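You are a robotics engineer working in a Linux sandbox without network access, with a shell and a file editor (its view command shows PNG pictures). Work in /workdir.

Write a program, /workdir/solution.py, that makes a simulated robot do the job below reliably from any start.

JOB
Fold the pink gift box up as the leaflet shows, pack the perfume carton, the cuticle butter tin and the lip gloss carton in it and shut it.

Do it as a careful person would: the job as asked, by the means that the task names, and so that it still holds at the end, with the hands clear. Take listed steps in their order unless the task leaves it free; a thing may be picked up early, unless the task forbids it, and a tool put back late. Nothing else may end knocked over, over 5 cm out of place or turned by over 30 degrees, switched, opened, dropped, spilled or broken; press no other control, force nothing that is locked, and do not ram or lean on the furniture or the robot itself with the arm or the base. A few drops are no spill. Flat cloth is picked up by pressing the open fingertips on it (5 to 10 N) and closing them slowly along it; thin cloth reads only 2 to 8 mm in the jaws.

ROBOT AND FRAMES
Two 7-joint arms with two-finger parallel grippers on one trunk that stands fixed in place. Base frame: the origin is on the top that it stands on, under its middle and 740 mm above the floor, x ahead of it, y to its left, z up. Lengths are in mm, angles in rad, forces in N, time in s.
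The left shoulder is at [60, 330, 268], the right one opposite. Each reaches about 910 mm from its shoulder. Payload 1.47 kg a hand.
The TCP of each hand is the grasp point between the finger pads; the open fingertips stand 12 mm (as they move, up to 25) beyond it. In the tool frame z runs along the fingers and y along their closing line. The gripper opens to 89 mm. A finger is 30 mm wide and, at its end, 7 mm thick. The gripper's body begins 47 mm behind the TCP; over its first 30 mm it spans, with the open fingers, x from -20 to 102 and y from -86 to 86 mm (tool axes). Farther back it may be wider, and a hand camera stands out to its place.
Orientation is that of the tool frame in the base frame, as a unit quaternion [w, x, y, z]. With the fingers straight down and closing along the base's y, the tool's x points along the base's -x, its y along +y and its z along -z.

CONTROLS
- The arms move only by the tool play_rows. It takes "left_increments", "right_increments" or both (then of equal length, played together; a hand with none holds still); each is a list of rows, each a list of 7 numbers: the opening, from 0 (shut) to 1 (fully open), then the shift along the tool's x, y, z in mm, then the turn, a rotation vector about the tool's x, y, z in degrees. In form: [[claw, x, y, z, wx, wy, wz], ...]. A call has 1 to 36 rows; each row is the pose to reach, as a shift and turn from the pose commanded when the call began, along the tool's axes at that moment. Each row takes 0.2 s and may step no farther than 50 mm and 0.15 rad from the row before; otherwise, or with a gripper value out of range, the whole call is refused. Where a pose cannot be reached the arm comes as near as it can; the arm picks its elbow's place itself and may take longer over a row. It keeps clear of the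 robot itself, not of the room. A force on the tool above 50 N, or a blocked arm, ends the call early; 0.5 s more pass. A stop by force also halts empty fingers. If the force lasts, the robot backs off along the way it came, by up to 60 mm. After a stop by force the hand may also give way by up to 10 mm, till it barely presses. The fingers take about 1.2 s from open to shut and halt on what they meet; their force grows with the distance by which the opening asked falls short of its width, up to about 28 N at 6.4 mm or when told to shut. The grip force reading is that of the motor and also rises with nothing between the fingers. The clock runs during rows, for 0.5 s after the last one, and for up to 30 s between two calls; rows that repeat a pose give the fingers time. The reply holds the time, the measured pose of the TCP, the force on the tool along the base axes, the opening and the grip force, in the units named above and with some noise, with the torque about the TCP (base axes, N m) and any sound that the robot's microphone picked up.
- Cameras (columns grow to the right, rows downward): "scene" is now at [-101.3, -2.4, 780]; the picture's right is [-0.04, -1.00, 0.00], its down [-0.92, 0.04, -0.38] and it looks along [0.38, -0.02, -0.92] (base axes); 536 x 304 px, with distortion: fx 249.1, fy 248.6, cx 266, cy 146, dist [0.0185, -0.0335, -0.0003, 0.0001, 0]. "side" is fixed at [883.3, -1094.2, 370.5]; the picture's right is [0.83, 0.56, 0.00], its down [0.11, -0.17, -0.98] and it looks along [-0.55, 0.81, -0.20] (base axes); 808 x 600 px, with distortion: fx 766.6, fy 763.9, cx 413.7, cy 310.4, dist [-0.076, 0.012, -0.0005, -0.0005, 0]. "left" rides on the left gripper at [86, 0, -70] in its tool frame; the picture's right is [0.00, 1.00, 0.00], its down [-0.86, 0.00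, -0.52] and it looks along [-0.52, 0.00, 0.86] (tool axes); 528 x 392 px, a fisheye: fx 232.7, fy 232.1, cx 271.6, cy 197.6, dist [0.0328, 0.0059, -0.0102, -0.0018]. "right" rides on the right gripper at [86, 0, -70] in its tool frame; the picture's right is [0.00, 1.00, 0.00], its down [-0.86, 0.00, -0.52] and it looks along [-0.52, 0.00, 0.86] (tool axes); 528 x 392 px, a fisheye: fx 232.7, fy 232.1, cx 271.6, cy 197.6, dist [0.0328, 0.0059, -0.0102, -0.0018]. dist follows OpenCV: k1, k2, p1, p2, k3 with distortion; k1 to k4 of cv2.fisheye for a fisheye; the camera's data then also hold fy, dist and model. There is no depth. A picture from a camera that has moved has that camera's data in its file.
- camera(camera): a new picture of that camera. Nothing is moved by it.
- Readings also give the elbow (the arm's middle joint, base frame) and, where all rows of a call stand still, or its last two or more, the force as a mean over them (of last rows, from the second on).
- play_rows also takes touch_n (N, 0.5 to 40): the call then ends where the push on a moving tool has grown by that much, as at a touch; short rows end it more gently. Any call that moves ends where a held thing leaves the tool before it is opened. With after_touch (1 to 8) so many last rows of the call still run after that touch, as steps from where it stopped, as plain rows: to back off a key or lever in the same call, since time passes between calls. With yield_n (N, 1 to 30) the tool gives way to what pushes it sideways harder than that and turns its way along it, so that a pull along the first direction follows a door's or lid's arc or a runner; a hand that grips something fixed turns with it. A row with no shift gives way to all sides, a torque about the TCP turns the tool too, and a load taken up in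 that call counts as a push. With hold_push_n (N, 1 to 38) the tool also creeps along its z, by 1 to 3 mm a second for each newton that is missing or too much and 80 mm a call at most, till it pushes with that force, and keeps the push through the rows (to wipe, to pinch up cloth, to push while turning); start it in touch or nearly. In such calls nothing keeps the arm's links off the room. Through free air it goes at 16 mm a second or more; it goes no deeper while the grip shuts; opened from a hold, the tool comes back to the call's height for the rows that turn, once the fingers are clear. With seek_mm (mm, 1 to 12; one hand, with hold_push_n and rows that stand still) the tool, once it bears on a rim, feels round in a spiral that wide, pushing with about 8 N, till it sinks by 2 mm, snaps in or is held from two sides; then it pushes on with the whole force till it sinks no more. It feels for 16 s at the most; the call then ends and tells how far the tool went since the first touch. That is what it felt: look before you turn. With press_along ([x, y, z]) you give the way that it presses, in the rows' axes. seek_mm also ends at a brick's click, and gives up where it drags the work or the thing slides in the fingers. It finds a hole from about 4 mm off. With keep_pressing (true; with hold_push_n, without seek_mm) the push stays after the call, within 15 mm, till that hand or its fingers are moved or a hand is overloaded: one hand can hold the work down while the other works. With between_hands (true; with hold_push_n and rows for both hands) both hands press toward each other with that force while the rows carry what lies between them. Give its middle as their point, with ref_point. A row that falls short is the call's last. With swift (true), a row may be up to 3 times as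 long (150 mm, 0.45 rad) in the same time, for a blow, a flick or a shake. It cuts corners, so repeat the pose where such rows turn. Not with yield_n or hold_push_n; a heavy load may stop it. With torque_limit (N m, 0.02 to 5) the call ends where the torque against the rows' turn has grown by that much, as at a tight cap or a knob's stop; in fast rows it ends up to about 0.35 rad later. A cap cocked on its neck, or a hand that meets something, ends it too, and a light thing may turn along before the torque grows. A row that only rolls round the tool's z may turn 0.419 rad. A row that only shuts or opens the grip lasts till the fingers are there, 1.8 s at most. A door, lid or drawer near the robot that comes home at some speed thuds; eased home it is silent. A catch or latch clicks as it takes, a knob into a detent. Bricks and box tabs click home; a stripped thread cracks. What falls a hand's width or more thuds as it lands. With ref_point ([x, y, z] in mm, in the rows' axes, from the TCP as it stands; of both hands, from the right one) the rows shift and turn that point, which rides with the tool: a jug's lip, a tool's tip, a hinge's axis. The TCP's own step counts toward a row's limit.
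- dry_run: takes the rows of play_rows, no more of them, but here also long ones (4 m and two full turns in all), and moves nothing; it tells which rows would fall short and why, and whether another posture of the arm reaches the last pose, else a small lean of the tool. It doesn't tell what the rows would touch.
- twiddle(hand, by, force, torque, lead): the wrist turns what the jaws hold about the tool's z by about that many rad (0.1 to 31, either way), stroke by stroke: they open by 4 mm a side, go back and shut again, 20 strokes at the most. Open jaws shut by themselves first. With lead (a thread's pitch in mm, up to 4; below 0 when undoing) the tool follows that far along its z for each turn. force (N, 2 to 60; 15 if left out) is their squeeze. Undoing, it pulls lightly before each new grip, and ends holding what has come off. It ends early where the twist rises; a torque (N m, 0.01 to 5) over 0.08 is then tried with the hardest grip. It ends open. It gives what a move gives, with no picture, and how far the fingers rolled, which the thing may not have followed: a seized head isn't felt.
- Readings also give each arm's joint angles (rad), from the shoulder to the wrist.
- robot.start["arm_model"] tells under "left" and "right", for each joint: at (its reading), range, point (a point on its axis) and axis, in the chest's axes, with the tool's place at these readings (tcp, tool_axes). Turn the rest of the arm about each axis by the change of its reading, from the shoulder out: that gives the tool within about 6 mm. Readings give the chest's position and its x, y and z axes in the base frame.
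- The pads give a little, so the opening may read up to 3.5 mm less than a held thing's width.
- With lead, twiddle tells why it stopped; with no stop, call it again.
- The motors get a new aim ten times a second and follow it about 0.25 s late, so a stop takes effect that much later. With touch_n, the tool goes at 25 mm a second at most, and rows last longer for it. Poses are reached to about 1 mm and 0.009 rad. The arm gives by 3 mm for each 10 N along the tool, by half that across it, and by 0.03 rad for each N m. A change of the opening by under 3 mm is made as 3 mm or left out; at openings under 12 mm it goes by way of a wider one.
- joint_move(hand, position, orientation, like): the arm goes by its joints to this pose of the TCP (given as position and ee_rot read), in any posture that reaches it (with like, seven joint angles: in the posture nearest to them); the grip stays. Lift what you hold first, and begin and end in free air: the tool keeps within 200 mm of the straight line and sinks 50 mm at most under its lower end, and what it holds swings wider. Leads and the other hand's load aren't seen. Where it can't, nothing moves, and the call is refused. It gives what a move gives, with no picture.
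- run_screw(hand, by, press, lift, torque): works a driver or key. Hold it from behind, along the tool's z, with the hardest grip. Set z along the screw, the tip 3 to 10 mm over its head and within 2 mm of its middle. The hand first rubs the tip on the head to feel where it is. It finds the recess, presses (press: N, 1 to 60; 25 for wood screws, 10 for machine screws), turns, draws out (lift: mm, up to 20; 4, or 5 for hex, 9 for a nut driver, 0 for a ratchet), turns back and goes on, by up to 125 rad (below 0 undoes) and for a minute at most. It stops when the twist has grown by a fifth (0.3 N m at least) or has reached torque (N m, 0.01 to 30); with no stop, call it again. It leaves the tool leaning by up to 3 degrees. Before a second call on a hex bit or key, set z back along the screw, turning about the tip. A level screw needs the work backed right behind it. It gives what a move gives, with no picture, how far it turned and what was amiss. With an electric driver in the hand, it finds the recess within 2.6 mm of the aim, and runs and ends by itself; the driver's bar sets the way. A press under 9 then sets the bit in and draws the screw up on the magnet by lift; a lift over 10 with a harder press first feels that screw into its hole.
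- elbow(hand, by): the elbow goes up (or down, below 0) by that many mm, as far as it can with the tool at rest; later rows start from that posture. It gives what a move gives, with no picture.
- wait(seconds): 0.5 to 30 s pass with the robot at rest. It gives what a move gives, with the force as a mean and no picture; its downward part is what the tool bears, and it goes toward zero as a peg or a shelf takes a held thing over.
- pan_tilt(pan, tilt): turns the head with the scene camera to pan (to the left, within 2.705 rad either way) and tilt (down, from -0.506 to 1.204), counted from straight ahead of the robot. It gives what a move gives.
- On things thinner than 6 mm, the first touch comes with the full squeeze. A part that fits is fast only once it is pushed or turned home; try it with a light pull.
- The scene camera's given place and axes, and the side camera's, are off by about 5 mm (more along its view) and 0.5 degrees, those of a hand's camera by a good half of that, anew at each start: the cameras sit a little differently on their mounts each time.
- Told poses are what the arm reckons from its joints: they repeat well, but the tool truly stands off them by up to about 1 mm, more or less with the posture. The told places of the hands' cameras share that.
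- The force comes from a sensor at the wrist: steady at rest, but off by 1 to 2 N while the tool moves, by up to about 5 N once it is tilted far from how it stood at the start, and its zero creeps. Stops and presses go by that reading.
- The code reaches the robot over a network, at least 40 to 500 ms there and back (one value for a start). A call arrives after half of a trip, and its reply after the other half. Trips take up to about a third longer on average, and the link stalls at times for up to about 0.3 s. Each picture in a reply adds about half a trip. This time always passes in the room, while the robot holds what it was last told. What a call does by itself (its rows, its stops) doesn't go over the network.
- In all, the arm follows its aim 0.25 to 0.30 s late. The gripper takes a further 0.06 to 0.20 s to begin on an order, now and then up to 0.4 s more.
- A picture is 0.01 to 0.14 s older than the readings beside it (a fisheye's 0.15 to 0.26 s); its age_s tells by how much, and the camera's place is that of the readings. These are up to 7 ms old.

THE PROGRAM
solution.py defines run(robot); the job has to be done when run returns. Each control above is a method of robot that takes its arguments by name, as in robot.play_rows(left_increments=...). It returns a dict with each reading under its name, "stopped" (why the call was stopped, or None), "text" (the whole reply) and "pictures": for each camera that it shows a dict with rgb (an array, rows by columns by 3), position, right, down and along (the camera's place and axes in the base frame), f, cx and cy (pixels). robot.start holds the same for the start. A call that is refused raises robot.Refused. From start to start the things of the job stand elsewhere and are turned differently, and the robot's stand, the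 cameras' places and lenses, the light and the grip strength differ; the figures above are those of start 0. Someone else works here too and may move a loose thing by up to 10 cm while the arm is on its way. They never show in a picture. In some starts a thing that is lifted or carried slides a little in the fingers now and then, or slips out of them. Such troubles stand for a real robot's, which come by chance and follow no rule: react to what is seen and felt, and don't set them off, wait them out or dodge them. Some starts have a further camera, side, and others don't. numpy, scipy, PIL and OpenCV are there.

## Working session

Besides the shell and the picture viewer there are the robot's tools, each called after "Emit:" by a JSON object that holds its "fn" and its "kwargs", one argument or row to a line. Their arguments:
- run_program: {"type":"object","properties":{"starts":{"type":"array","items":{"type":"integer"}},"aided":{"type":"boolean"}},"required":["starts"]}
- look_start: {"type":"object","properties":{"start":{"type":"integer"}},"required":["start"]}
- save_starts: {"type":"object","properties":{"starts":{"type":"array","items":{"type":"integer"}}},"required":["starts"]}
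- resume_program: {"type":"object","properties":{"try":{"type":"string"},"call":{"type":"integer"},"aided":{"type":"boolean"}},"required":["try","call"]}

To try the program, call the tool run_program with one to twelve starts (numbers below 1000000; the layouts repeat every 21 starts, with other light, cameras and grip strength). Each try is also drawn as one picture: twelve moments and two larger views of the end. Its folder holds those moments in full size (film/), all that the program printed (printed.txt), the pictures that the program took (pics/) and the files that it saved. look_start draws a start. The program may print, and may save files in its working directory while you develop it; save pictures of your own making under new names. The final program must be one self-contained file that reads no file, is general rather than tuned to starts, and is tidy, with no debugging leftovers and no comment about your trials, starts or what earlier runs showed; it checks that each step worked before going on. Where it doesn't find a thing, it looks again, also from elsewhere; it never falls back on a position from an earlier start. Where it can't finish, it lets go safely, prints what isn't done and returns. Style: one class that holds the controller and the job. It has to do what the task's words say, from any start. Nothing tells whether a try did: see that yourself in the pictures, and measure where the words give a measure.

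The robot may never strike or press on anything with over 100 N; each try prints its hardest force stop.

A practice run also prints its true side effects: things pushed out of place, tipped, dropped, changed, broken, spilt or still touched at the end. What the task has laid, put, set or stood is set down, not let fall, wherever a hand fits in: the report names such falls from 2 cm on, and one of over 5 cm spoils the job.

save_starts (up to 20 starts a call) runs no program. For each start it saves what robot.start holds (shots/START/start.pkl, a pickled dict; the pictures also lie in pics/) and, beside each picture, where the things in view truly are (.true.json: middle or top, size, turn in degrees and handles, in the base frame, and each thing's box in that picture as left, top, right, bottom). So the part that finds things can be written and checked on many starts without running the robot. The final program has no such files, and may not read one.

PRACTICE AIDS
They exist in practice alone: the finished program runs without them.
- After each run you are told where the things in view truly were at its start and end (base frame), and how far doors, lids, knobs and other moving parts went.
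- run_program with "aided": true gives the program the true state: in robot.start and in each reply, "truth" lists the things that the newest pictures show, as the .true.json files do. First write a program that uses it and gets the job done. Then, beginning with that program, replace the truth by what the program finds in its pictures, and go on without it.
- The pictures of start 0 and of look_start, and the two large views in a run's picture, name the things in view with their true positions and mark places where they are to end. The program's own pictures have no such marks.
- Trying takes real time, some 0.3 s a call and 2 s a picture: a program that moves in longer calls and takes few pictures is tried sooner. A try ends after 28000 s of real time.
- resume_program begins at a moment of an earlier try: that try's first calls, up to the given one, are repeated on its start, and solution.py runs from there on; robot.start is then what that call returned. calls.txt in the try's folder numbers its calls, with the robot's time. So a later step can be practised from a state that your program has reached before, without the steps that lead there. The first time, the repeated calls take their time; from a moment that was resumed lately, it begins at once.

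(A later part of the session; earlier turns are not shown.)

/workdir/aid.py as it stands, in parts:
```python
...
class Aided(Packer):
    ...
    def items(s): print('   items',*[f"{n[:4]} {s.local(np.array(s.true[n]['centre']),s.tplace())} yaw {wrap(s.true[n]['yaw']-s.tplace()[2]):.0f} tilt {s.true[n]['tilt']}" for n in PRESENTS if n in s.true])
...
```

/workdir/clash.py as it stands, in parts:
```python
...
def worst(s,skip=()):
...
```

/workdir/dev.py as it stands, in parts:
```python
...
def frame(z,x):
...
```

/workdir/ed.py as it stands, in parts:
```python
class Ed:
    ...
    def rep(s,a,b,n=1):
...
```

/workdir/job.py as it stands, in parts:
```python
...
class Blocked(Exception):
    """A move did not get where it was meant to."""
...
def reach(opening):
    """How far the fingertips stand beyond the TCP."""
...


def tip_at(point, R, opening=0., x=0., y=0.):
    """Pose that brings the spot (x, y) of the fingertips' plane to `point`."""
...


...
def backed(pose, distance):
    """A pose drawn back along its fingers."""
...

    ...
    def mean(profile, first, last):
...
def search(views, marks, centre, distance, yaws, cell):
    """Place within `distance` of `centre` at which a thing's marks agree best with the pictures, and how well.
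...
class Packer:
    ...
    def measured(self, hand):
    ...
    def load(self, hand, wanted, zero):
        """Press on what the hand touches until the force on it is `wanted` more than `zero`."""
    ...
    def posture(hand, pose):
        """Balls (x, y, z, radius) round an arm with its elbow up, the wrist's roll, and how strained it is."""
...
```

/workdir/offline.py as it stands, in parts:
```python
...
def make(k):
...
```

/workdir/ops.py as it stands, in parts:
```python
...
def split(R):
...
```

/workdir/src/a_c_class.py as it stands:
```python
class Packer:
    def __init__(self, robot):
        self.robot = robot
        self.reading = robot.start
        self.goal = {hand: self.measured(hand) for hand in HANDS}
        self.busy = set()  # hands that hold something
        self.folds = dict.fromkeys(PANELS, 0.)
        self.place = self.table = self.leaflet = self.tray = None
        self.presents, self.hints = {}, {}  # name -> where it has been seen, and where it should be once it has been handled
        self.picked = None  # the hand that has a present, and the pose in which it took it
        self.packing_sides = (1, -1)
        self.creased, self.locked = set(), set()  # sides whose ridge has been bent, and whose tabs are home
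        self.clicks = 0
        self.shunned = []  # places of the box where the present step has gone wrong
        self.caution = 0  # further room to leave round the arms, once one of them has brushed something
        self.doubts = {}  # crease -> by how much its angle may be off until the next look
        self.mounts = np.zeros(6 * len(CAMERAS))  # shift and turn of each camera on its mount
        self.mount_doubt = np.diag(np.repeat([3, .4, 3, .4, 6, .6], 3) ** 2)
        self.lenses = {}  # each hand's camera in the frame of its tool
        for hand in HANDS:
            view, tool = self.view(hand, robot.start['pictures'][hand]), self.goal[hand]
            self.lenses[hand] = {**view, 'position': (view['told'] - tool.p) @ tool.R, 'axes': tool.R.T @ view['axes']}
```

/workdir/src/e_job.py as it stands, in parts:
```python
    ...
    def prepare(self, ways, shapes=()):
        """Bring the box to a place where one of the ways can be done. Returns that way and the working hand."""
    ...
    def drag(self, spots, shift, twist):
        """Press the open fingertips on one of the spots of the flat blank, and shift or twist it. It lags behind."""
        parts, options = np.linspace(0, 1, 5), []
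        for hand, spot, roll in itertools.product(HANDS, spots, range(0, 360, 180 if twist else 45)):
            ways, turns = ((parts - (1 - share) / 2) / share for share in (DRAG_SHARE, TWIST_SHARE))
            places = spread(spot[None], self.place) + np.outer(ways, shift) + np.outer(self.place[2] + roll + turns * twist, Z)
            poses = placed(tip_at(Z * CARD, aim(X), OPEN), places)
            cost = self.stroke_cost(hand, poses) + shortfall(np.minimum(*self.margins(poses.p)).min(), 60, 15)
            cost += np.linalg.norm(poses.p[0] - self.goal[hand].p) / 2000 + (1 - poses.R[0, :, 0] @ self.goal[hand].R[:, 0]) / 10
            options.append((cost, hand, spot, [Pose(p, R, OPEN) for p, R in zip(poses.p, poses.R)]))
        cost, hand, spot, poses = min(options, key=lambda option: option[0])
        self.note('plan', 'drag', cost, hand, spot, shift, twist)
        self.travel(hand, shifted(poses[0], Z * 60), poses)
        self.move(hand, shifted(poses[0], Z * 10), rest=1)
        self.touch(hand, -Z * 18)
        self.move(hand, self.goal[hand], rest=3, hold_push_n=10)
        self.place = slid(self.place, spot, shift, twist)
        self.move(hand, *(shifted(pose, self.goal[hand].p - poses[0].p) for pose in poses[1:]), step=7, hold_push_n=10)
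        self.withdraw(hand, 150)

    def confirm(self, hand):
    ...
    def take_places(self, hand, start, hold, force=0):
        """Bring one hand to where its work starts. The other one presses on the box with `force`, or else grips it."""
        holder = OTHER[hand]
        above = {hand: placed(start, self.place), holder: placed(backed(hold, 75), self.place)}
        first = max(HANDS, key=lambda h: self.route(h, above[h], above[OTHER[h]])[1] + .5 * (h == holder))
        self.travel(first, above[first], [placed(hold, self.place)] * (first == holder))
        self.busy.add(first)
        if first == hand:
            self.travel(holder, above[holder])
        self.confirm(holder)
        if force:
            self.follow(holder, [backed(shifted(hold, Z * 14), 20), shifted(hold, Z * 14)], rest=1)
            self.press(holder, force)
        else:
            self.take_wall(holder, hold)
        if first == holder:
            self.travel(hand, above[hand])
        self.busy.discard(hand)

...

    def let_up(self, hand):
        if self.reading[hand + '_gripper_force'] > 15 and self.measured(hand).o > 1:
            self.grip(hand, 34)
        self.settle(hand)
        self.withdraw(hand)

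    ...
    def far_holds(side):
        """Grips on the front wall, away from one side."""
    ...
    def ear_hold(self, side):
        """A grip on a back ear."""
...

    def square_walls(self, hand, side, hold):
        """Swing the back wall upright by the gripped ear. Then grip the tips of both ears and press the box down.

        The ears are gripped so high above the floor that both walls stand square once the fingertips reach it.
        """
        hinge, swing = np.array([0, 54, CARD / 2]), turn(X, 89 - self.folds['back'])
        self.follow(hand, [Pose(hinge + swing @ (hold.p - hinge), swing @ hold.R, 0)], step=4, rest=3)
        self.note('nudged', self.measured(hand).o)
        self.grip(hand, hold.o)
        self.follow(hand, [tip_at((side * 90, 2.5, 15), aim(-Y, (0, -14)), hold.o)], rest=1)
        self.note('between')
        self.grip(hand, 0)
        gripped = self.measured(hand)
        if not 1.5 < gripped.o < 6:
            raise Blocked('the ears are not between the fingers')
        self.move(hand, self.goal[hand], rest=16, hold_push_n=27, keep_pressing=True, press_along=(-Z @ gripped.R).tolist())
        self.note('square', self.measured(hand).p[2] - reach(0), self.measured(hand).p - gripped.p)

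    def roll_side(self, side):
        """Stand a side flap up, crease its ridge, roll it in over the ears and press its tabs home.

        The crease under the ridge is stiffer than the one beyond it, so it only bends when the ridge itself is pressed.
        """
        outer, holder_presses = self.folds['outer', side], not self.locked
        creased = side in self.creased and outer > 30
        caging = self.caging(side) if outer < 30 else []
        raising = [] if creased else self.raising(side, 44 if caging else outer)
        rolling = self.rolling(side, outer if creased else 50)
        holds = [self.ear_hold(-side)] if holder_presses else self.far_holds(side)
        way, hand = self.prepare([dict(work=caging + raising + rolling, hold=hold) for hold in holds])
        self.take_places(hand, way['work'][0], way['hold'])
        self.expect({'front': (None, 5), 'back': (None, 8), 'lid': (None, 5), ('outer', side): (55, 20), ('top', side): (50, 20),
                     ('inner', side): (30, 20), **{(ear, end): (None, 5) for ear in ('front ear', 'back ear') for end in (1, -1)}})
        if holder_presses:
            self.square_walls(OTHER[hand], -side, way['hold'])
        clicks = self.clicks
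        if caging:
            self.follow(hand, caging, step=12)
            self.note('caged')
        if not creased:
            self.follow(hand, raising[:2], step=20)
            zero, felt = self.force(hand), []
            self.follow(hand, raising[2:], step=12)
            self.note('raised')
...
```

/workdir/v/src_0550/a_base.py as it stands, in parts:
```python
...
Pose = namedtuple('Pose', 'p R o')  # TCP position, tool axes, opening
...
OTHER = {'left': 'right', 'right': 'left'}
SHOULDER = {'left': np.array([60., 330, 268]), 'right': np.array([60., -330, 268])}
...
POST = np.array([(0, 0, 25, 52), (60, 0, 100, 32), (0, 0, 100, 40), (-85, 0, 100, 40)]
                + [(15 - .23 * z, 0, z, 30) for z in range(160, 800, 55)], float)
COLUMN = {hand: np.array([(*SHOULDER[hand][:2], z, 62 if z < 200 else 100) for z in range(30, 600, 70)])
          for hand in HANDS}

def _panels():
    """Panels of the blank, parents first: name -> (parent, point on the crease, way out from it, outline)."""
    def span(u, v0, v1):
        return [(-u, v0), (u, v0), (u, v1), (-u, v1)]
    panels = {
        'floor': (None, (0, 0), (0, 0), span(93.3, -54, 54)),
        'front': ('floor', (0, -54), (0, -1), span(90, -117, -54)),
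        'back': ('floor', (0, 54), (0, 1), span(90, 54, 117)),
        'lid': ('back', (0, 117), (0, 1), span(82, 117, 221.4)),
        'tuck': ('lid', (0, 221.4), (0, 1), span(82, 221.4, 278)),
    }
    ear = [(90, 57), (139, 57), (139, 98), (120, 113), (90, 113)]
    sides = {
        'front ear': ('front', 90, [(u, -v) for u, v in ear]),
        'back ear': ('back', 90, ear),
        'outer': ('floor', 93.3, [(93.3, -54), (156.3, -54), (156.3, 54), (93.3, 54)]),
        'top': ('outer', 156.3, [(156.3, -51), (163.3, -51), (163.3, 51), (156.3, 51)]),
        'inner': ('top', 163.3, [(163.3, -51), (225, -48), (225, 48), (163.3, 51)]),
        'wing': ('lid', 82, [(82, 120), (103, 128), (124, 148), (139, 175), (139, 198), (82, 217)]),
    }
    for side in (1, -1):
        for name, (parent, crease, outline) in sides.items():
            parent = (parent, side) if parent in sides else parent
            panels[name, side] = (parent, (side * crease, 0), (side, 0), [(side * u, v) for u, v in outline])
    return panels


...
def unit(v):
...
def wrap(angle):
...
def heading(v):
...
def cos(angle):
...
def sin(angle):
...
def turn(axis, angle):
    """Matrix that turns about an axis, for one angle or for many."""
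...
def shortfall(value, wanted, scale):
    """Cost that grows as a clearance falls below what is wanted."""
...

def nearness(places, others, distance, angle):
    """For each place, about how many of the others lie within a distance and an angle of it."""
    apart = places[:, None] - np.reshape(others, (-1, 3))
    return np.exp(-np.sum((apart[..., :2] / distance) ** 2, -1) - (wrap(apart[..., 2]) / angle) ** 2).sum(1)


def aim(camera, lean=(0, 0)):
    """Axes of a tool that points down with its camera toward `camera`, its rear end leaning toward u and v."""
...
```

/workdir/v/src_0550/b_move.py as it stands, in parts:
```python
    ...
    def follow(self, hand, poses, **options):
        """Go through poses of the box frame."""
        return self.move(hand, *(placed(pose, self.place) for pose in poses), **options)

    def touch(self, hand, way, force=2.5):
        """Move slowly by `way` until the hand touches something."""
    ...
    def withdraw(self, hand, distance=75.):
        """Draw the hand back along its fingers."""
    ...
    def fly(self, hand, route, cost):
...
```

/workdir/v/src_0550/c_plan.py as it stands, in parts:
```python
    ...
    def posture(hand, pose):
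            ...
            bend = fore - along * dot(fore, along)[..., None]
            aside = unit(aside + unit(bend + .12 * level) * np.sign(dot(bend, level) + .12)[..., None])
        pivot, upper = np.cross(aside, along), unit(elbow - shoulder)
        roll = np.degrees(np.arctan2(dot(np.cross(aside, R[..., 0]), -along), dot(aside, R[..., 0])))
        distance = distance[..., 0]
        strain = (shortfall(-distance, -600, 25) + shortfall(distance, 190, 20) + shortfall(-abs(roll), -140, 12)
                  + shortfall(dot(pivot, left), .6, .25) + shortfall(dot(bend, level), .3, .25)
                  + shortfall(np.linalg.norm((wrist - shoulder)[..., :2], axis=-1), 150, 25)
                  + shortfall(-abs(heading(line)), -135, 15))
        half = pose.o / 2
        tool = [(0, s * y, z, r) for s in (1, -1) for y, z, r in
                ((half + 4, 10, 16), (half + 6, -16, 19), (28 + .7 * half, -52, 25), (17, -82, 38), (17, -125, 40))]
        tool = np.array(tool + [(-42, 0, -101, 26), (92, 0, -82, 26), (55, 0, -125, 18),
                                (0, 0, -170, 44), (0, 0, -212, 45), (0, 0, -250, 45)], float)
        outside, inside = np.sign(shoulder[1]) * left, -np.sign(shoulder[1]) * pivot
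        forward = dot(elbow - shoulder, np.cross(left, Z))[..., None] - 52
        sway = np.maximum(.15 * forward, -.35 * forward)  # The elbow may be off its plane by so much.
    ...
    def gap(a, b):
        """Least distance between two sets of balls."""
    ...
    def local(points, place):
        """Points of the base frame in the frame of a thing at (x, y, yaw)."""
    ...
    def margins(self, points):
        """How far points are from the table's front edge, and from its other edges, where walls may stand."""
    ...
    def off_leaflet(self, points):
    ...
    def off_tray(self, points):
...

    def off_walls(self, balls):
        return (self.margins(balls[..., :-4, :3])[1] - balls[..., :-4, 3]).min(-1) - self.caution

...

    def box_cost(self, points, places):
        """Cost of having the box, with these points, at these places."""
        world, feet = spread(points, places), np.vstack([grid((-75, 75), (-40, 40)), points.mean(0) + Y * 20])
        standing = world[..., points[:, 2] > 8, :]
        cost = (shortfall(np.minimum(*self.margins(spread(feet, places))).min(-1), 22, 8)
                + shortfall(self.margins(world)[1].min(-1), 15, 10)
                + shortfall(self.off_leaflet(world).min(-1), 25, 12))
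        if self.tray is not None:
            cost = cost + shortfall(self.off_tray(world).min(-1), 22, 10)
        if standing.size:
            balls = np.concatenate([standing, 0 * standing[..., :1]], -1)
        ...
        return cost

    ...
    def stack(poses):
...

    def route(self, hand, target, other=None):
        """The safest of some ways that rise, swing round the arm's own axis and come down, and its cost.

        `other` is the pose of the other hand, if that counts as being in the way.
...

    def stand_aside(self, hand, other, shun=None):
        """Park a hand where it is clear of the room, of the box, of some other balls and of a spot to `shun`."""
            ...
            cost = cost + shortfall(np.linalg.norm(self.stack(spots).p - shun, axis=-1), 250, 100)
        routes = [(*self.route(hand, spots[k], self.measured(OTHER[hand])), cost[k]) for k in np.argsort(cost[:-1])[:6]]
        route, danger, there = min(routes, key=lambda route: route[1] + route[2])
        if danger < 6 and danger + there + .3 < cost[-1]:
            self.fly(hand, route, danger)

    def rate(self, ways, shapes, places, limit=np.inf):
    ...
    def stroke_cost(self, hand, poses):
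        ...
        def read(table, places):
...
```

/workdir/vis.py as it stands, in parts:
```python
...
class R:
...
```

```bash
cd /workdir; cat kin.py; grep -E "^#(15[89]|16.|17[0-9]|30[4-9]|31.|32.|330) " runs/072_start31/full.txt | grep -v " view" | cut -c1-200; python - <<'EOF'
import pickle
for run,n,h in (('072_start31',171,'right'),('072_start31',330,'right'),('072_start28',434,'right')):
    L=pickle.load(open(f'/workdir/runs/{run}/log.pkl','rb'))
    r=L[n-1]; print(run,n,r[h+'_position'],r[h+'_ee_rot'],r[h+'_joint angles'],r['left_position'],[l for l in r['text'].split('\n') if 'reach' in l])
import numpy as np
s=pickle.load(open('/workdir/shots/0/start.pkl','rb'))
for j in s['arm_model']['right']['joints'] if 'joints' in s['arm_model']['right'] else [s['arm_model']['right']]: print(j)
EOF
```

```text
import numpy as np, pickle
from scipy.spatial.transform import Rotation as Rot
def rod(a,t):
    K=np.array([[0,-a[2],a[1]],[a[2],0,-a[0]],[-a[1],a[0],0]]); return np.eye(3)+np.sin(t)*K+(1-np.cos(t))*K@K
class Arm:
    def __init__(s,start,h):
        m=start['arm_model'][h]; C=np.array(start['chest axes']).T; c=np.array(start['chest position'])
        s.at=np.array(m['at']); s.rng=np.array(m['range']); s.pt=np.array(m['point'])@C.T+c; s.ax=np.array(m['axis'])@C.T
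        s.ax/=np.linalg.norm(s.ax,axis=1)[:,None]
        s.tcp=C@m['tcp']+c; s.R0=C@np.array(m['tool_axes']).T
    def fk(s,q):
        R=np.eye(3); t=np.zeros(3); P=[];A=[]
        for i in range(7):
            P.append(R@s.pt[i]+t); A.append(R@s.ax[i])
            Ri=rod(s.ax[i],q[i]-s.at[i]); t=R@(s.pt[i]-Ri@s.pt[i])+t; R=R@Ri
        return R@s.tcp+t,R@s.R0,np.array(P),np.array(A)
    def ik(s,p,R,q,rest=None,it=60):
        q=np.array(q,float)
        for k in range(it):
            pc,Rc,P,A=s.fk(q)
            e=np.r_[(p-pc)/300,Rot.from_matrix(R@Rc.T).as_rotvec()]
            J=np.vstack([np.cross(A,pc-P).T/300,A.T]); Ji=J.T@np.linalg.inv(J@J.T+1e-4*np.eye(6))
            dq=Ji@e
            if rest is not None and k<it-8: dq+=(np.eye(7)-Ji@J)@rest(q)*0.4
            m=np.abs(dq).max()
            q=np.clip(q+dq*min(1,0.3/max(m,1e-9)),s.rng[:,0],s.rng[:,1])
            if m<1e-4: break
        return q,np.linalg.norm(e[:3])*300+np.linalg.norm(e[3:])*100
if __name__=='__main__':
    np.set_printoptions(precision=2,suppress=True)
    st=pickle.load(open('shots/0/start.pkl','rb'))
    for h in ('left','right'):
        a=Arm(st,h); p,R,P,A=a.fk(np.zeros(7)); print(p,R,P,A,sep='\n')
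    for k in range(20):
        st=pickle.load(open(f'shots/{k}/start.pkl','rb')); print(k,st['left_position'],st['left_joint angles'],st['right_position'],st['right_joint angles'],st['head pan, tilt'])
#158 [385/55] look 2 0.87 [ 206. -152.  144.] err u-1.2 v-1.0 y+0.3 front=84+0 fe+=-1-0 fe-=-1-0
#158 [385/55] STEP bend the tuck flap
#158 [385/56] 178.1 right [ 207.6 -151.9  144.3] (-45, array([-1., -0., -0.]), -15)
#158 [401/68] carry 6.0 [ 200. -100.  105.]
#161 [416/69]  confirm left 0.74 57 err u-0.5 v-0.4 y+0.1 
#169 [433/72] look 2 0.78 [ 200. -100.  105.] err u-0.2 v-1.6 y+0.3 
#169 [433/72] 5.9 right [201.6 -99.8 105.3] (45, array([-0., -1., -0.]), -15)
#169 [433/73] carry 5.9 [ 200. -100.  105.]
#170 [438/73] route right 2.0
#171 [443/73]*   ! right hand out of reach, approached as far as the arm can: row 33 (row 33: the arm would meet the robot's body; short by 8.0 mm and 0.087 rad)
#171 [443/73]* PRINT Trying again to bend the tuck flap: the right hand fell short
#175 [451/75] square right [ 1.3 -1.   0.   2.6 -0.3  1.4 -1.6] [1.375, -0.883, -0.192, 2.658, -0.148, 1.36, -1.859] |  | l[-0. -0.  0.] r[-0. -0.  0.] [ 200. -100.  105.]
#176 [452/75] look 1 0.86 [ 200. -100.  105.] err u+1.5 v-1.0 y+0.4 
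#176 [452/75] STEP bend the tuck flap
#176 [453/75] 8.8 right [200.6 -98.3 105.4] (45, array([-0., -1., -0.]), -15)
#176 [457/79] carry 6.0 [200.   0. 105.]
#304 [869/123] look 4 0.78 [180. -98.  90.] err u+0.2 v-1.0 y+0.1 front=84+1 fe+=81+2 w-=0-3
#304 [869/123] STEP turn a back ear in
#304 [869/123] 129.7 right [181.  -97.8  90.1] None
#304 [872/126] carry 2.8 [ 180. -140.  180.]
#308 [882/127]  confirm left 0.84 33 err u-0.8 v-0.4 y-0.2 w-=0-3
#317 [898/128] look 1 0.93 [ 182. -140.  180.] err u+0.8 v-0.4 y+0.4 w-=0-3
#317 [898/128] 2.1 right [ 181.2 -139.6  180.4] None
#317 [899/129] carry 2.3 [ 180. -140.  180.]
#322 [910/129] square right [ 2.5 -0.5  0.   2.9  0.1  1.3 -0.6] [2.327, -0.271, 0.126, 2.85, -0.15, 1.33, -0.316] | back=74 | l[ 1. -0.  1.] r[-0. -0.  0.] [ 182. -140.  180.]
#326 [915/130]  confirm left 0.86 32 err u+0.6 v+0.2 y+0.3 w-=0-3
#330 [923/130]*   ! right hand out of reach, approached as far as the arm can: row 5 (row 5: the arm would meet the robot's body; short by 10.0 mm and 0.0 rad)
#330 [923/130]* PRINT Trying again to turn a back ear in: the right hand fell short
072_start31 171 [12.4, -109.5, 150.6] [-0.051, 0.472, 0.88, 0.0] [1.573, -0.939, 0.148, 2.99, 0.239, 1.042, -0.607] [357.4, 33.4, 219.9] ["right hand out of reach, approached as far as the arm can: row 33 (row 33: the arm would meet the robot's body; short by 8.0 mm and 0.087 rad)"]
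072_start31 330 [41.2, -233.2, 62.0] [0.366, 0.133, 0.914, -0.115] [2.251, -0.264, 0.094, 2.957, -0.243, 1.21, -0.34] [233.5, -85.3, 58.9] ["right hand out of reach, approached as far as the arm can: row 5 (row 5: the arm would meet the robot's body; short by 10.0 mm and 0.0 rad)"]
072_start28 434 [215.3, 50.4, 276.3] [0.0, 0.867, -0.498, 0.0] [1.068, -0.225, 0.103, 2.136, 0.024, 1.229, 2.206] [150.3, -22.5, 87.5] ['right hand out of reach, approached as far as the arm can: row 1 (row 1: the arm would meet the other arm; short by 7.0 mm and 0.0 rad)']
{'at': [0.85643, -0.29252, -0.19879, 2.1218, -0.05882, 1.3069, -2.46004], 'range': [[-3.05433, 3.05433], [-2.02458, 2.05949], [-3.05433, 3.05433], [-0.05236, 3.15905], [-3.05433, 3.05433], [-1.65806, 3.10669], [-3.05433, 3.05433]], 'point': [[60.0, -330.0, 0.0], [60.0, -330.0, 0.0], [4.7, -393.8, 280.6], [44.8, -363.4, 295.4], [320.2, -146.0, 280.9], [320.2, -146.0, 280.9], [379.2, -98.1, 183.9]], 'axis': [[0.0, 0.0, 1.0], [-0.7555, 0.6552, 0.0], [-0.1889, -0.2178, 0.9575], [-0.6167, 0.7852, 0.0569], [0.75, 0.608, -0.2605], [-0.6297, 0.7769, 0.0001], [0.0001, 0.0003, -1.0]], 'slides': [False, False, False, False, False, False, False], 'tcp': [379.3, -98.1, 34.1], 'tool_axes': [[-1.0, 0.0004, -0.0001], [0.0004, 1.0, 0.0003], [0.0001, 0.0003, -1.0]]}
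```

```bash
cd /workdir; cat > meets.py <<'EOF'
import glob,pickle,re,sys
from why import *
d=make(0)
for f in sorted(glob.glob('runs/*/log.pkl')):
    if int(f[5:8])<int(sys.argv[1]): continue
    L=pickle.load(open(f,'rb')); worst={}
    for n,r in enumerate(L):
        if 'left_position' not in r: continue
        d.reading=r; B={h:d.posture(h,d.measured(h))[0] for h in HANDS}
        m=re.search(r'(left|right) hand out of reach.*?\((.*?)\)',r['text'])
        for h in HANDS:
            b=B[h]; g=dict(post=int(d.gap(b[:-4],POST)),own=int(d.gap(b[:16],b[-7:])),col=int(d.gap(b[:20],COLUMN[OTHER[h]])),arm=int(d.gap(b,B[OTHER[h]])))
            if m and m[1]==h: print(f[5:16],n+1,h,d.measured(h).p.round(),g,'strain %.1f'%d.posture(h,d.measured(h))[2],m[2][:70])
            elif not m:
                for k,v in g.items(): worst[k]=min(worst.get(k,999),v)
    print('   ',f[5:16],'ok minima',worst)
EOF
python meets.py 62
```

```text
    062_start2/ ok minima {'post': 47, 'own': 162, 'col': 89, 'arm': 82}
    063_start0/ ok minima {'post': 14, 'own': 59, 'col': 39, 'arm': 7}
    063_start2/ ok minima {'post': 32, 'own': 137, 'col': 25, 'arm': -2}
063_start9/ 337 left [  96. -143.  360.] {'post': 16, 'own': 321, 'col': 31, 'arm': 48} strain 0.0 row 33: the arm would meet the other arm; short by 33.0 mm and 0.0 rad
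063_start9/ 350 left [  97. -144.  284.] {'post': 6, 'own': 332, 'col': 30, 'arm': 26} strain 0.0 row 33: the arm would meet the other arm; short by 32.0 mm and 0.0 rad
063_start9/ 364 left [  98. -146.  289.] {'post': 10, 'own': 332, 'col': 28, 'arm': 25} strain 0.0 row 33: the arm would meet the other arm; short by 33.0 mm and 0.0 rad
063_start9/ 377 left [  99. -146.  289.] {'post': 9, 'own': 332, 'col': 28, 'arm': 25} strain 0.0 row 33: the arm would meet the other arm; short by 34.0 mm and 0.0 rad
063_start9/ 389 left [  98. -144.  287.] {'post': 7, 'own': 331, 'col': 29, 'arm': 25} strain 0.0 row 33: the arm would meet the other arm; short by 32.0 mm and 0.0 rad
    063_start9/ ok minima {'post': 7, 'own': 135, 'col': 4, 'arm': -13}
    064_start0/ ok minima {'post': 62, 'own': 104, 'col': 124, 'arm': 63}
    065_start0/ ok minima {'post': 62, 'own': 105, 'col': 123, 'arm': 40}
    066_start0/ ok minima {'post': 62, 'own': 108, 'col': 52, 'arm': 50}
    067_start0/ ok minima {'post': 62, 'own': 106, 'col': 124, 'arm': 44}
    068_start0/ ok minima {'post': 62, 'own': 105, 'col': 125, 'arm': 45}
    069_start0/ ok minima {'post': 62, 'own': 105, 'col': 62, 'arm': 16}
    070_start1/ ok minima {'post': 95, 'own': 134, 'col': 82, 'arm': 33}
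    070_start10 ok minima {'post': 57, 'own': 56, 'col': 176, 'arm': 97}
    070_start16 ok minima {'post': 97, 'own': 108, 'col': 83, 'arm': 61}
    070_start3/ ok minima {'post': 105, 'own': 110, 'col': 67, 'arm': 51}
    071_start0/ ok minima {'post': 33, 'own': 83, 'col': 21, 'arm': 31}
    072_start21 ok minima {'post': 22, 'own': 48, 'col': 61, 'arm': 23}
    072_start24 ok minima {'post': 36, 'own': 157, 'col': 62, 'arm': 37}
    072_start27 ok minima {'post': 10, 'own': 77, 'col': 29, 'arm': 22}
072_start28 424 right [215.  50. 276.] {'post': 150, 'own': 289, 'col': 151, 'arm': 36} strain 0.0 row 2: the arm would meet the other arm; short by 13.0 mm and 0.0 rad
072_start28 425 right [215.  50. 276.] {'post': 150, 'own': 289, 'col': 151, 'arm': 36} strain 0.0 row 1: the arm would meet the other arm; short by 7.0 mm and 0.0 rad
072_start28 426 right [215.  50. 276.] {'post': 150, 'own': 289, 'col': 151, 'arm': 36} strain 0.0 row 1: the arm would meet the other arm; short by 7.0 mm and 0.0 rad
072_start28 427 right [215.  50. 276.] {'post': 150, 'own': 289, 'col': 151, 'arm': 36} strain 0.0 row 1: the arm would meet the other arm; short by 7.0 mm and 0.0 rad
072_start28 429 right [215.  50. 276.] {'post': 150, 'own': 289, 'col': 151, 'arm': 36} strain 0.0 row 1: the arm would meet the other arm; short by 7.0 mm and 0.0 rad
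072_start28 430 right [215.  50. 276.] {'post': 150, 'own': 289, 'col': 151, 'arm': 36} strain 0.0 row 1: the arm would meet the other arm; short by 7.0 mm and 0.0 rad
072_start28 431 right [215.  50. 276.] {'post': 150, 'own': 289, 'col': 151, 'arm': 36} strain 0.0 row 1: the arm would meet the other arm; short by 7.0 mm and 0.0 rad
072_start28 432 right [215.  50. 276.] {'post': 150, 'own': 289, 'col': 151, 'arm': 36} strain 0.0 row 1: the arm would meet the other arm; short by 7.0 mm and 0.0 rad
072_start28 434 right [215.  50. 276.] {'post': 150, 'own': 289, 'col': 151, 'arm': 36} strain 0.0 row 1: the arm would meet the other arm; short by 7.0 mm and 0.0 rad
    072_start28 ok minima {'post': 0, 'own': 71, 'col': 49, 'arm': -11}
072_start29 271 left [344. -21. 296.] {'post': 204, 'own': 302, 'col': 219, 'arm': 42} strain 0.0 row 7: the arm would meet the other arm; short by 9.0 mm and 0.017 rad
    072_start29 ok minima {'post': 15, 'own': 97, 'col': 36, 'arm': 30}
072_start31 171 right [  12. -110.  151.] {'post': -10, 'own': 98, 'col': 252, 'arm': 201} strain 0.5 row 33: the arm would meet the robot's body; short by 8.0 mm and 0.087
072_start31 330 right [  41. -233.   62.] {'post': 99, 'own': 17, 'col': 373, 'arm': 171} strain 0.0 row 5: the arm would meet the robot's body; short by 10.0 mm and 0.0 r
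    072_start31 ok minima {'post': 0, 'own': 26, 'col': 26, 'arm': 13}
072_start33 12 right [ 332. -160.  361.] {'post': 187, 'own': 228, 'col': 400, 'arm': -5} strain 0.0 row 32: the arm would meet the other arm; short by 25.0 mm and 0.105 r
072_start33 14 right [ 307. -145.  360.] {'post': 188, 'own': 216, 'col': 371, 'arm': -16} strain 0.0 row 12: the arm would meet the other arm; short by 19.0 mm and 0.0 rad
072_start33 16 right [ 305. -144.  360.] {'post': 188, 'own': 215, 'col': 369, 'arm': -17} strain 0.0 row 11: the arm would meet the other arm; short by 8.0 mm and 0.0 rad
072_start33 122 right [158. 116. 250.] {'post': 102, 'own': 315, 'col': 69, 'arm': -15} strain 0.0 row 22: the arm would meet the other arm; short by 4.0 mm and 0.0 rad
072_start33 157 right [270.  49. 201.] {'post': 176, 'own': 311, 'col': 195, 'arm': -22} strain 0.0 row 18: the arm would meet the other arm; short by 12.0 mm and 0.0 rad
072_start33 259 right [265.  71. 119.] {'post': 148, 'own': 315, 'col': 183, 'arm': 49} strain 0.0 row 9: the arm would meet the robot's body; short by 10.0 mm and 0.017
072_start33 336 right [293.  65. 114.] {'post': 179, 'own': 314, 'col': 180, 'arm': 51} strain 0.0 row 17: the arm would meet the other arm; short by 9.0 mm and 0.087 ra
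072_start33 536 right [254. -82. 196.] {'post': 173, 'own': 178, 'col': 316, 'arm': -12} strain 0.0 row 15: the arm would meet the other arm; short by 33.0 mm and 0.052 r
072_start33 537 right [239. -72. 202.] {'post': 154, 'own': 195, 'col': 275, 'arm': -12} strain 0.0 row 12: the arm would meet the other arm; short by 36.0 mm and 0.017 r
072_start33 550 right [305.  42. 190.] {'post': 195, 'own': 316, 'col': 235, 'arm': -17} strain 0.0 row 10: the arm would meet the other arm; short by 5.0 mm and 0.105 ra
072_start33 551 right [249. -79. 200.] {'post': 173, 'own': 178, 'col': 306, 'arm': -13} strain 0.0 row 15: the arm would meet the other arm; short by 5.0 mm and 0.0 rad
072_start33 602 right [261. -88. 201.] {'post': 187, 'own': 179, 'col': 320, 'arm': -11} strain 0.0 row 22: the arm would meet the other arm; short by 6.0 mm and 0.017 ra
072_start33 615 right [156.   7.  90.] {'post': 53, 'own': 217, 'col': 170, 'arm': 135} strain 0.0 row 19: the arm would meet the robot's body; short by 18.0 mm and 0.01
072_start33 629 right [307. 114. 201.] {'post': 194, 'own': 314, 'col': 156, 'arm': -39} strain 0.0 row 32: the arm would meet the other arm; short by 10.0 mm and 0.017 r
072_start33 700 right [249. -80. 193.] {'post': 136, 'own': 211, 'col': 280, 'arm': -10} strain 0.0 row 25: the arm would meet the other arm; short by 3.0 mm and 0.035 ra
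072_start33 722 right [272.  27. 202.] {'post': 179, 'own': 295, 'col': 213, 'arm': -20} strain 0.0 row 16: the arm would meet the other arm; short by 11.0 mm and 0.017 r
072_start33 810 right [248. -81. 192.] {'post': 135, 'own': 209, 'col': 280, 'arm': -10} strain 0.0 row 26: the arm would meet the other arm; short by 7.0 mm and 0.14 rad
072_start33 949 right [232.  41. 248.] {'post': 158, 'own': 296, 'col': 152, 'arm': -12} strain 0.0 row 21: the arm would meet the other arm; short by 18.0 mm and 0.0 rad
072_start33 950 right [293.  25. 218.] {'post': 204, 'own': 300, 'col': 219, 'arm': -41} strain 0.0 row 14: the arm would meet the other arm; short by 14.0 mm and 0.017 r
072_start33 1036 right [ 245. -138.   79.] {'post': 120, 'own': 135, 'col': 293, 'arm': 53} strain 0.0 row 12: the arm would meet the robot's body; short by 7.0 mm and 0.017
    072_start33 ok minima {'post': 37, 'own': 87, 'col': 41, 'arm': -43}
    072_start36 ok minima {'post': 7, 'own': 51, 'col': 42, 'arm': 4}
    073_start21 ok minima {'post': 101, 'own': 101, 'col': 78, 'arm': 55}
    074_start21 ok minima {'post': 165, 'own': 106, 'col': 152, 'arm': 115}
    075_start21 ok minima {'post': 166, 'own': 106, 'col': 153, 'arm': 50}
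    076_start21 ok minima {'post': 166, 'own': 106, 'col': 152, 'arm': 48}
```

```bash
cd /workdir; cp -r src v/src_0615; python - <<'EOF'
from ed import Ed
import re
s=open('src/c_plan.py').read()
a=s.index("    def off_walls(self, balls):"); b=s.index("    def box_cost(self")
s=s[:a]+'''    def clearances(self, hand, balls):
        """Room round an arm: to the walls, the leaflet, the post, its own foot, the other arm's foot and the tray."""
        centres, radii = balls[..., :-4, :3], balls[..., :-4, 3]
        return np.stack([(self.margins(centres)[1] - radii).min(-1) - self.caution,
                         (self.off_leaflet(centres) - radii)[..., :-3].min(-1) - self.caution,
                         self.gap(balls[..., :-4, :], POST), self.gap(balls[..., :16, :], balls[..., -7:, :]),
                         self.gap(balls[..., :20, :], COLUMN[OTHER[hand]]),
                         (self.off_tray(centres[..., :16, :]) - radii[..., :16]).min(-1)], -1)

    def arm_cost(self, hand, pose, tray=True):
        """Cost of the strain on an arm and of its nearness to the room, and the balls round it."""
        balls, _, strain = self.posture(hand, pose)
        return strain + crowding(self.clearances(hand, balls)[..., :5 + tray]), balls

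'''+s[b:]
a=s.index("    def route(self, hand"); b=s.index("    def stand_aside(")
s=s[:a]+'''    def route(self, hand, target, other=None, rounds=7):
        """The safest way found that rises, swings round the arm's own axis and comes down, and its cost.

        A way has six stations, each a radius, bearing, height, roll and tilt. The best of some plain ways are varied
        at random for a number of rounds. `other` is the pose of the other hand, if that counts as being in the way.
        """
        start, axis, ends = self.goal[hand], SHOULDER[hand] * [1, 1, 0], []
        joint = np.degrees(self.reading[hand + '_joint angles'][6]) * (1 if hand == 'left' else -1)
        for pose, wound in ((start, joint), (target, self.posture(hand, target)[1])):
            tilt = unit(np.cross(-Z, pose.R[:, 2])) * np.degrees(np.arccos(np.clip(-pose.R[2, 2], -1, 1)))
            bearing = heading(pose.p - axis)
            roll = heading(Rotation.from_rotvec(-np.radians(tilt)).apply(pose.R[:, 0])) - bearing
            ends.append([np.linalg.norm((pose.p - axis)[:2]), bearing, pose.p[2], wound + wrap(roll - wound), *tilt[:2]])
        blend = np.array([np.interp(range(25), (0, 4, 8, 16, 20, 24), station) for station in np.eye(6)]).T
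        card = self.card(30 if self.picked else 5)
        other = other and self.posture(OTHER[hand], other)[0]

        def poses_along(ways):
            out, bearing, z, roll, *tilt = np.moveaxis(blend @ ways, -1, 0)
            lean = Rotation.from_rotvec(np.radians(np.stack([*tilt, 0 * z], -1)).reshape(-1, 3)).as_matrix()
            return Pose(axis + np.stack([out * cos(bearing), out * sin(bearing), z], -1),
                        lean.reshape(*z.shape, 3, 3) @ turn(Z, bearing + roll) @ aim(X), max(start.o, target.o))

        def costs_of(ways):
            poses = poses_along(ways)
            balls, _, strain = self.posture(hand, poses)
            room = [self.clearances(hand, balls), (balls[..., :16, 2] - balls[..., :16, 3]).min(-1),
                    self.gap(balls[..., :24, :], card)] + ([] if other is None else [self.gap(balls, other)])
            room, steps = np.dstack(room), np.linalg.norm(np.diff(poses.p, axis=1), axis=-1)
            # Near the ends, no more room is asked for than there is.
            enough = np.minimum(*(room[:, [k]] + .12 * np.linalg.norm(poses.p - poses.p[:, [k]], axis=-1)[..., None] for k in (0, -1)))
            strain -= np.maximum(*(strain[:, [k]] * np.linspace(1 + k, -k, len(blend)) for k in (0, -1)))
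            cost = np.maximum(strain, 0) + crowding(room, enough) + (shortfall(self.margins(poses.p)[0], 50, 40) if self.picked else 0)
            return cost.max(1) + cost.mean(1) + steps.sum(1) / 5000 + np.square(np.diff(ways[..., 3:], axis=1) / 300).sum((1, 2))
        ways = np.tile(ends[0] + np.outer((0, 0, .25, .75, 1, 1), np.subtract(ends[1], ends[0])), (28, 1, 1))
        for way, (height, radius) in zip(ways, itertools.product((0, 140, 220, 290, 360, -110, -190), (0, 220, 320, 440))):
            way[1:5, 2] = np.maximum(way[1:5, 2], height) if height >= 0 else -height
            way[2:4, 0] = radius or way[2:4, 0]
        costs, chance = costs_of(ways), np.random.default_rng(0)
        for size in np.geomspace(1, .3, rounds):
            if costs.min() < 1:
                break
            best = np.argsort(costs)[:4]
            trials = np.repeat(ways[best], 10, 0)
            trials[:, 1:5] += size * chance.normal(0, (90, 18, 90, 35, 14, 14), (40, 4, 6)) * (chance.random((40, 4, 6)) < .3)
            ways, costs = np.vstack([ways[best], trials]), np.r_[costs[best], costs_of(trials)]
        way = poses_along(ways[costs.argmin()])
        return [Pose(way.p[k], way.R[k], target.o if k > 4 or hand in self.busy else start.o) for k in range(2, 25, 2)], costs.min()

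'''+s[b:]
s=s.replace("""                  + shortfall(-abs(heading(line)), -135, 15))""","""                  + shortfall(-abs(heading(line)), -135, 15) + shortfall(p[..., 0], 120, 110))""")
open('src/c_plan.py','w').write(s)
with Ed('src/a_base.py') as rep:
    rep('''def nearness(''','''def crowding(room, enough=np.inf):
    """Cost of the clearances in CLEARANCES' order. None needs to be more than `enough`."""
    least, steep, ample, gentle = CLEARANCES[:room.shape[-1]].T
    return (shortfall(room, np.minimum(least, enough), steep) + shortfall(room, np.minimum(ample, enough), gentle)).sum(-1)


def nearness(''')
    rep('''

def _panels():''','''
# The least and the ample clearance of an arm, each with the shortfall that costs 1: to the walls, the leaflet, the
# post, its own foot, the other arm's foot and the tray, and on its way also to the table, the box and the other arm.
CLEARANCES = np.array([(14, 3, 55, 45), (30, 15, 90, 90), (25, 11, 75, 75), (45, 10, 75, 75), (30, 15, 90, 90), (15, 8, 0, 90),
                       (45, 10, 0, 90), (25, 10, 0, 90), (55, 10, 95, 75)], float)


def _panels():''')
EOF
grep -n "off_walls\|risk(\|self.tray is\|tray is not" src/*.py
```

```text
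src/a_base.py:142:def risk(gap, wanted):
src/c_plan.py:99:        if self.tray is not None:
src/c_plan.py:217:                    extra += risk(np.minimum(self.gap(balls[:, 13:], holder), self.gap(balls, holder[:, 13:])) - 20, 20)
```

```bash
cd /workdir; python - <<'EOF'
from ed import Ed
with Ed('src/c_plan.py') as rep:
    rep("""                + shortfall(self.off_leaflet(world).min(-1), 25, 12))
        if self.tray is not None:
            cost = cost + shortfall(self.off_tray(world).min(-1), 22, 10)
""","""                + shortfall(self.off_leaflet(world).min(-1), 25, 12) + shortfall(self.off_tray(world).min(-1), 22, 10))
""")
    rep("""        routes = [(*self.route(hand, spots[k], self.measured(OTHER[hand])), cost[k]) for k in np.argsort(cost[:-1])[:6]]
        route, danger, there = min(routes, key=lambda route: route[1] + route[2])
        if danger < 6 and danger + there + .3 < cost[-1]:
            self.fly(hand, route, danger)
""","""        best, bar = None, cost[-1] - .3
        for k in np.argsort(cost[:-1])[:6]:
            if cost[k] + .5 < bar:
                route, danger = self.route(hand, spots[k], self.measured(OTHER[hand]), 4)
                if danger < 6 and danger + cost[k] < bar:
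                    best, bar = (route, danger), danger + cost[k]
        if best:
            self.fly(hand, *best)
""")
with Ed('src/b_move.py') as rep:
    rep('''        """Go through poses of the box frame."""
''','''        """Go through poses of the box frame."""
        if self.anchor:
            self.place = self.anchor()
''')
with Ed('src/a_c_class.py') as rep:
    rep("        self.clicks = 0\n","        self.clicks = 0\n        self.anchor = None  # tells the box's place from the pose of a hand that has clamped it\n")
with Ed('src/e_job.py') as rep:
    rep("self.route(h, above[h], above[OTHER[h]])[1]","self.route(h, above[h], above[OTHER[h]], 0)[1]")
    rep("""    def let_up(self, hand):
""","""    def let_up(self, hand):
        self.anchor = None
""")
    rep("""        holds = [self.ear_hold(-side)] if holder_presses else self.far_holds(side)
        way, hand = self.prepare([dict(work=caging + raising + rolling, hold=hold) for hold in holds])
""","""        hold = tip_at((-side * 90, 0, 34), aim(-Y, (0, -14)), 40.) if self.locked else self.ear_hold(-side)
        way, hand = self.prepare([dict(work=caging + raising + rolling, hold=hold)])
""")
    rep("""        outer, holder_presses = self.folds['outer', side], not self.locked
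""","""        outer = self.folds['outer', side]
""")
    rep("""        if holder_presses:
            self.square_walls(OTHER[hand], -side, way['hold'])
""","""        if self.locked:
            self.clamp(OTHER[hand], -side)
        else:
            self.square_walls(OTHER[hand], -side, hold)
""")
    rep("""            raise Blocked('the ears are not between the fingers')
""","""            raise Blocked('the ears are not between the fingers')
        self.clamp(hand, side)
""")
    rep("""    def square_walls(self""","""    def clamp(self, hand, side):
        \"\"\"From now on, reckon the box's place from a hand that grips one of its sides.\"\"\"
        def pads():
            return backed(self.measured(hand), -15).p

        def place():
            yaw = self.place[2] + wrap(2 * (heading(self.measured(hand).R[:, 1]) - self.place[2])) / 2
            return np.r_[(pads() - turn(Z, yaw) @ spot)[:2], yaw]
        spot = [side * 90, self.local(pads(), self.place)[1], 0]
        self.anchor = place

    def square_walls(self""")
    rep("""        cost, hand, spot, poses = min(options, key=lambda option: option[0])
""","""        options = sorted(options, key=lambda option: option[0])
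        cost, hand, spot, poses = min((option for option in options[:5] if option[0] < options[0][0] + 3),
                                      key=lambda option: option[0] + self.route(option[1], backed(option[3][0], 60), None, 2)[1] / 2)
""")
    rep("""            cost = self.stroke_cost(hand, poses) + shortfall(""","""            cost = max(self.stroke_cost(hand, backed(poses, height)) for height in (0, 60))
            cost += shortfall(""")
    rep("""        self.withdraw(hand, 150)
""","""        self.withdraw(hand, 150 if self.arm_cost(hand, backed(self.goal[hand], 150))[0] < cost + 1 else 60)
""")
EOF
python build.py; cat vis.py | head -30; python -c "
import json;d=json.load(open('/workdir/shots/3/pics/000_scene.true.json'));print(str(d)[:700])"; ls shots/3/pics
```

```text
import numpy as np,cv2,pickle
from job import *
class R:
    class Refused(Exception): pass
    def __init__(s,st): s.start=st
def draw(im,view,P,col,s=1,r=0):
    for p in project(view,P):
        if p[0]>=0: cv2.circle(im,(int(round((p[0]+.5)*s-.5)),int(round((p[1]+.5)*s-.5))),r,col,-1)
{'time_s': 0.0, 'things': [{'name': 'pink gift box', 'centre': [98.0, -140.0, 2.0], 'size': [186.0, 108.0, 3.0], 'yaw': -87.0, 'tilt': 0, 'foot_top_z': [0.0, 3.0], 'box': [172, 183, 231, 255]}, {'name': 'perfume carton', 'centre': [205.0, -554.0, 13.0], 'size': [70.0, 36.0, 18.0], 'yaw': 116.0, 'tilt': 0, 'foot_top_z': [4.0, 22.0]}, {'name': 'pink gift box inside', 'top': [102.0, -140.0, 3.0], 'size': [142.0, 81.0], 'yaw': -87.0}, {'name': 'cuticle butter tin', 'centre': [277.0, -519.0, 13.0], 'size': [47.0, 47.0, 17.0], 'yaw': 116.0, 'tilt': 0, 'foot_top_z': [4.0, 21.0]}, {'name': 'lip gloss carton', 'centre': [142.0, -585.0, 13.0], 'size': [95.0, 20.0, 17.0], 'yaw': 116.0, 'tilt': 0, 'foot
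000_left.json
000_left.png
000_left.true.json
000_right.json
000_right.png
000_right.true.json
000_scene.json
000_scene.png
000_scene.true.json
000_side.json
000_side.png
000_side.true.json
```

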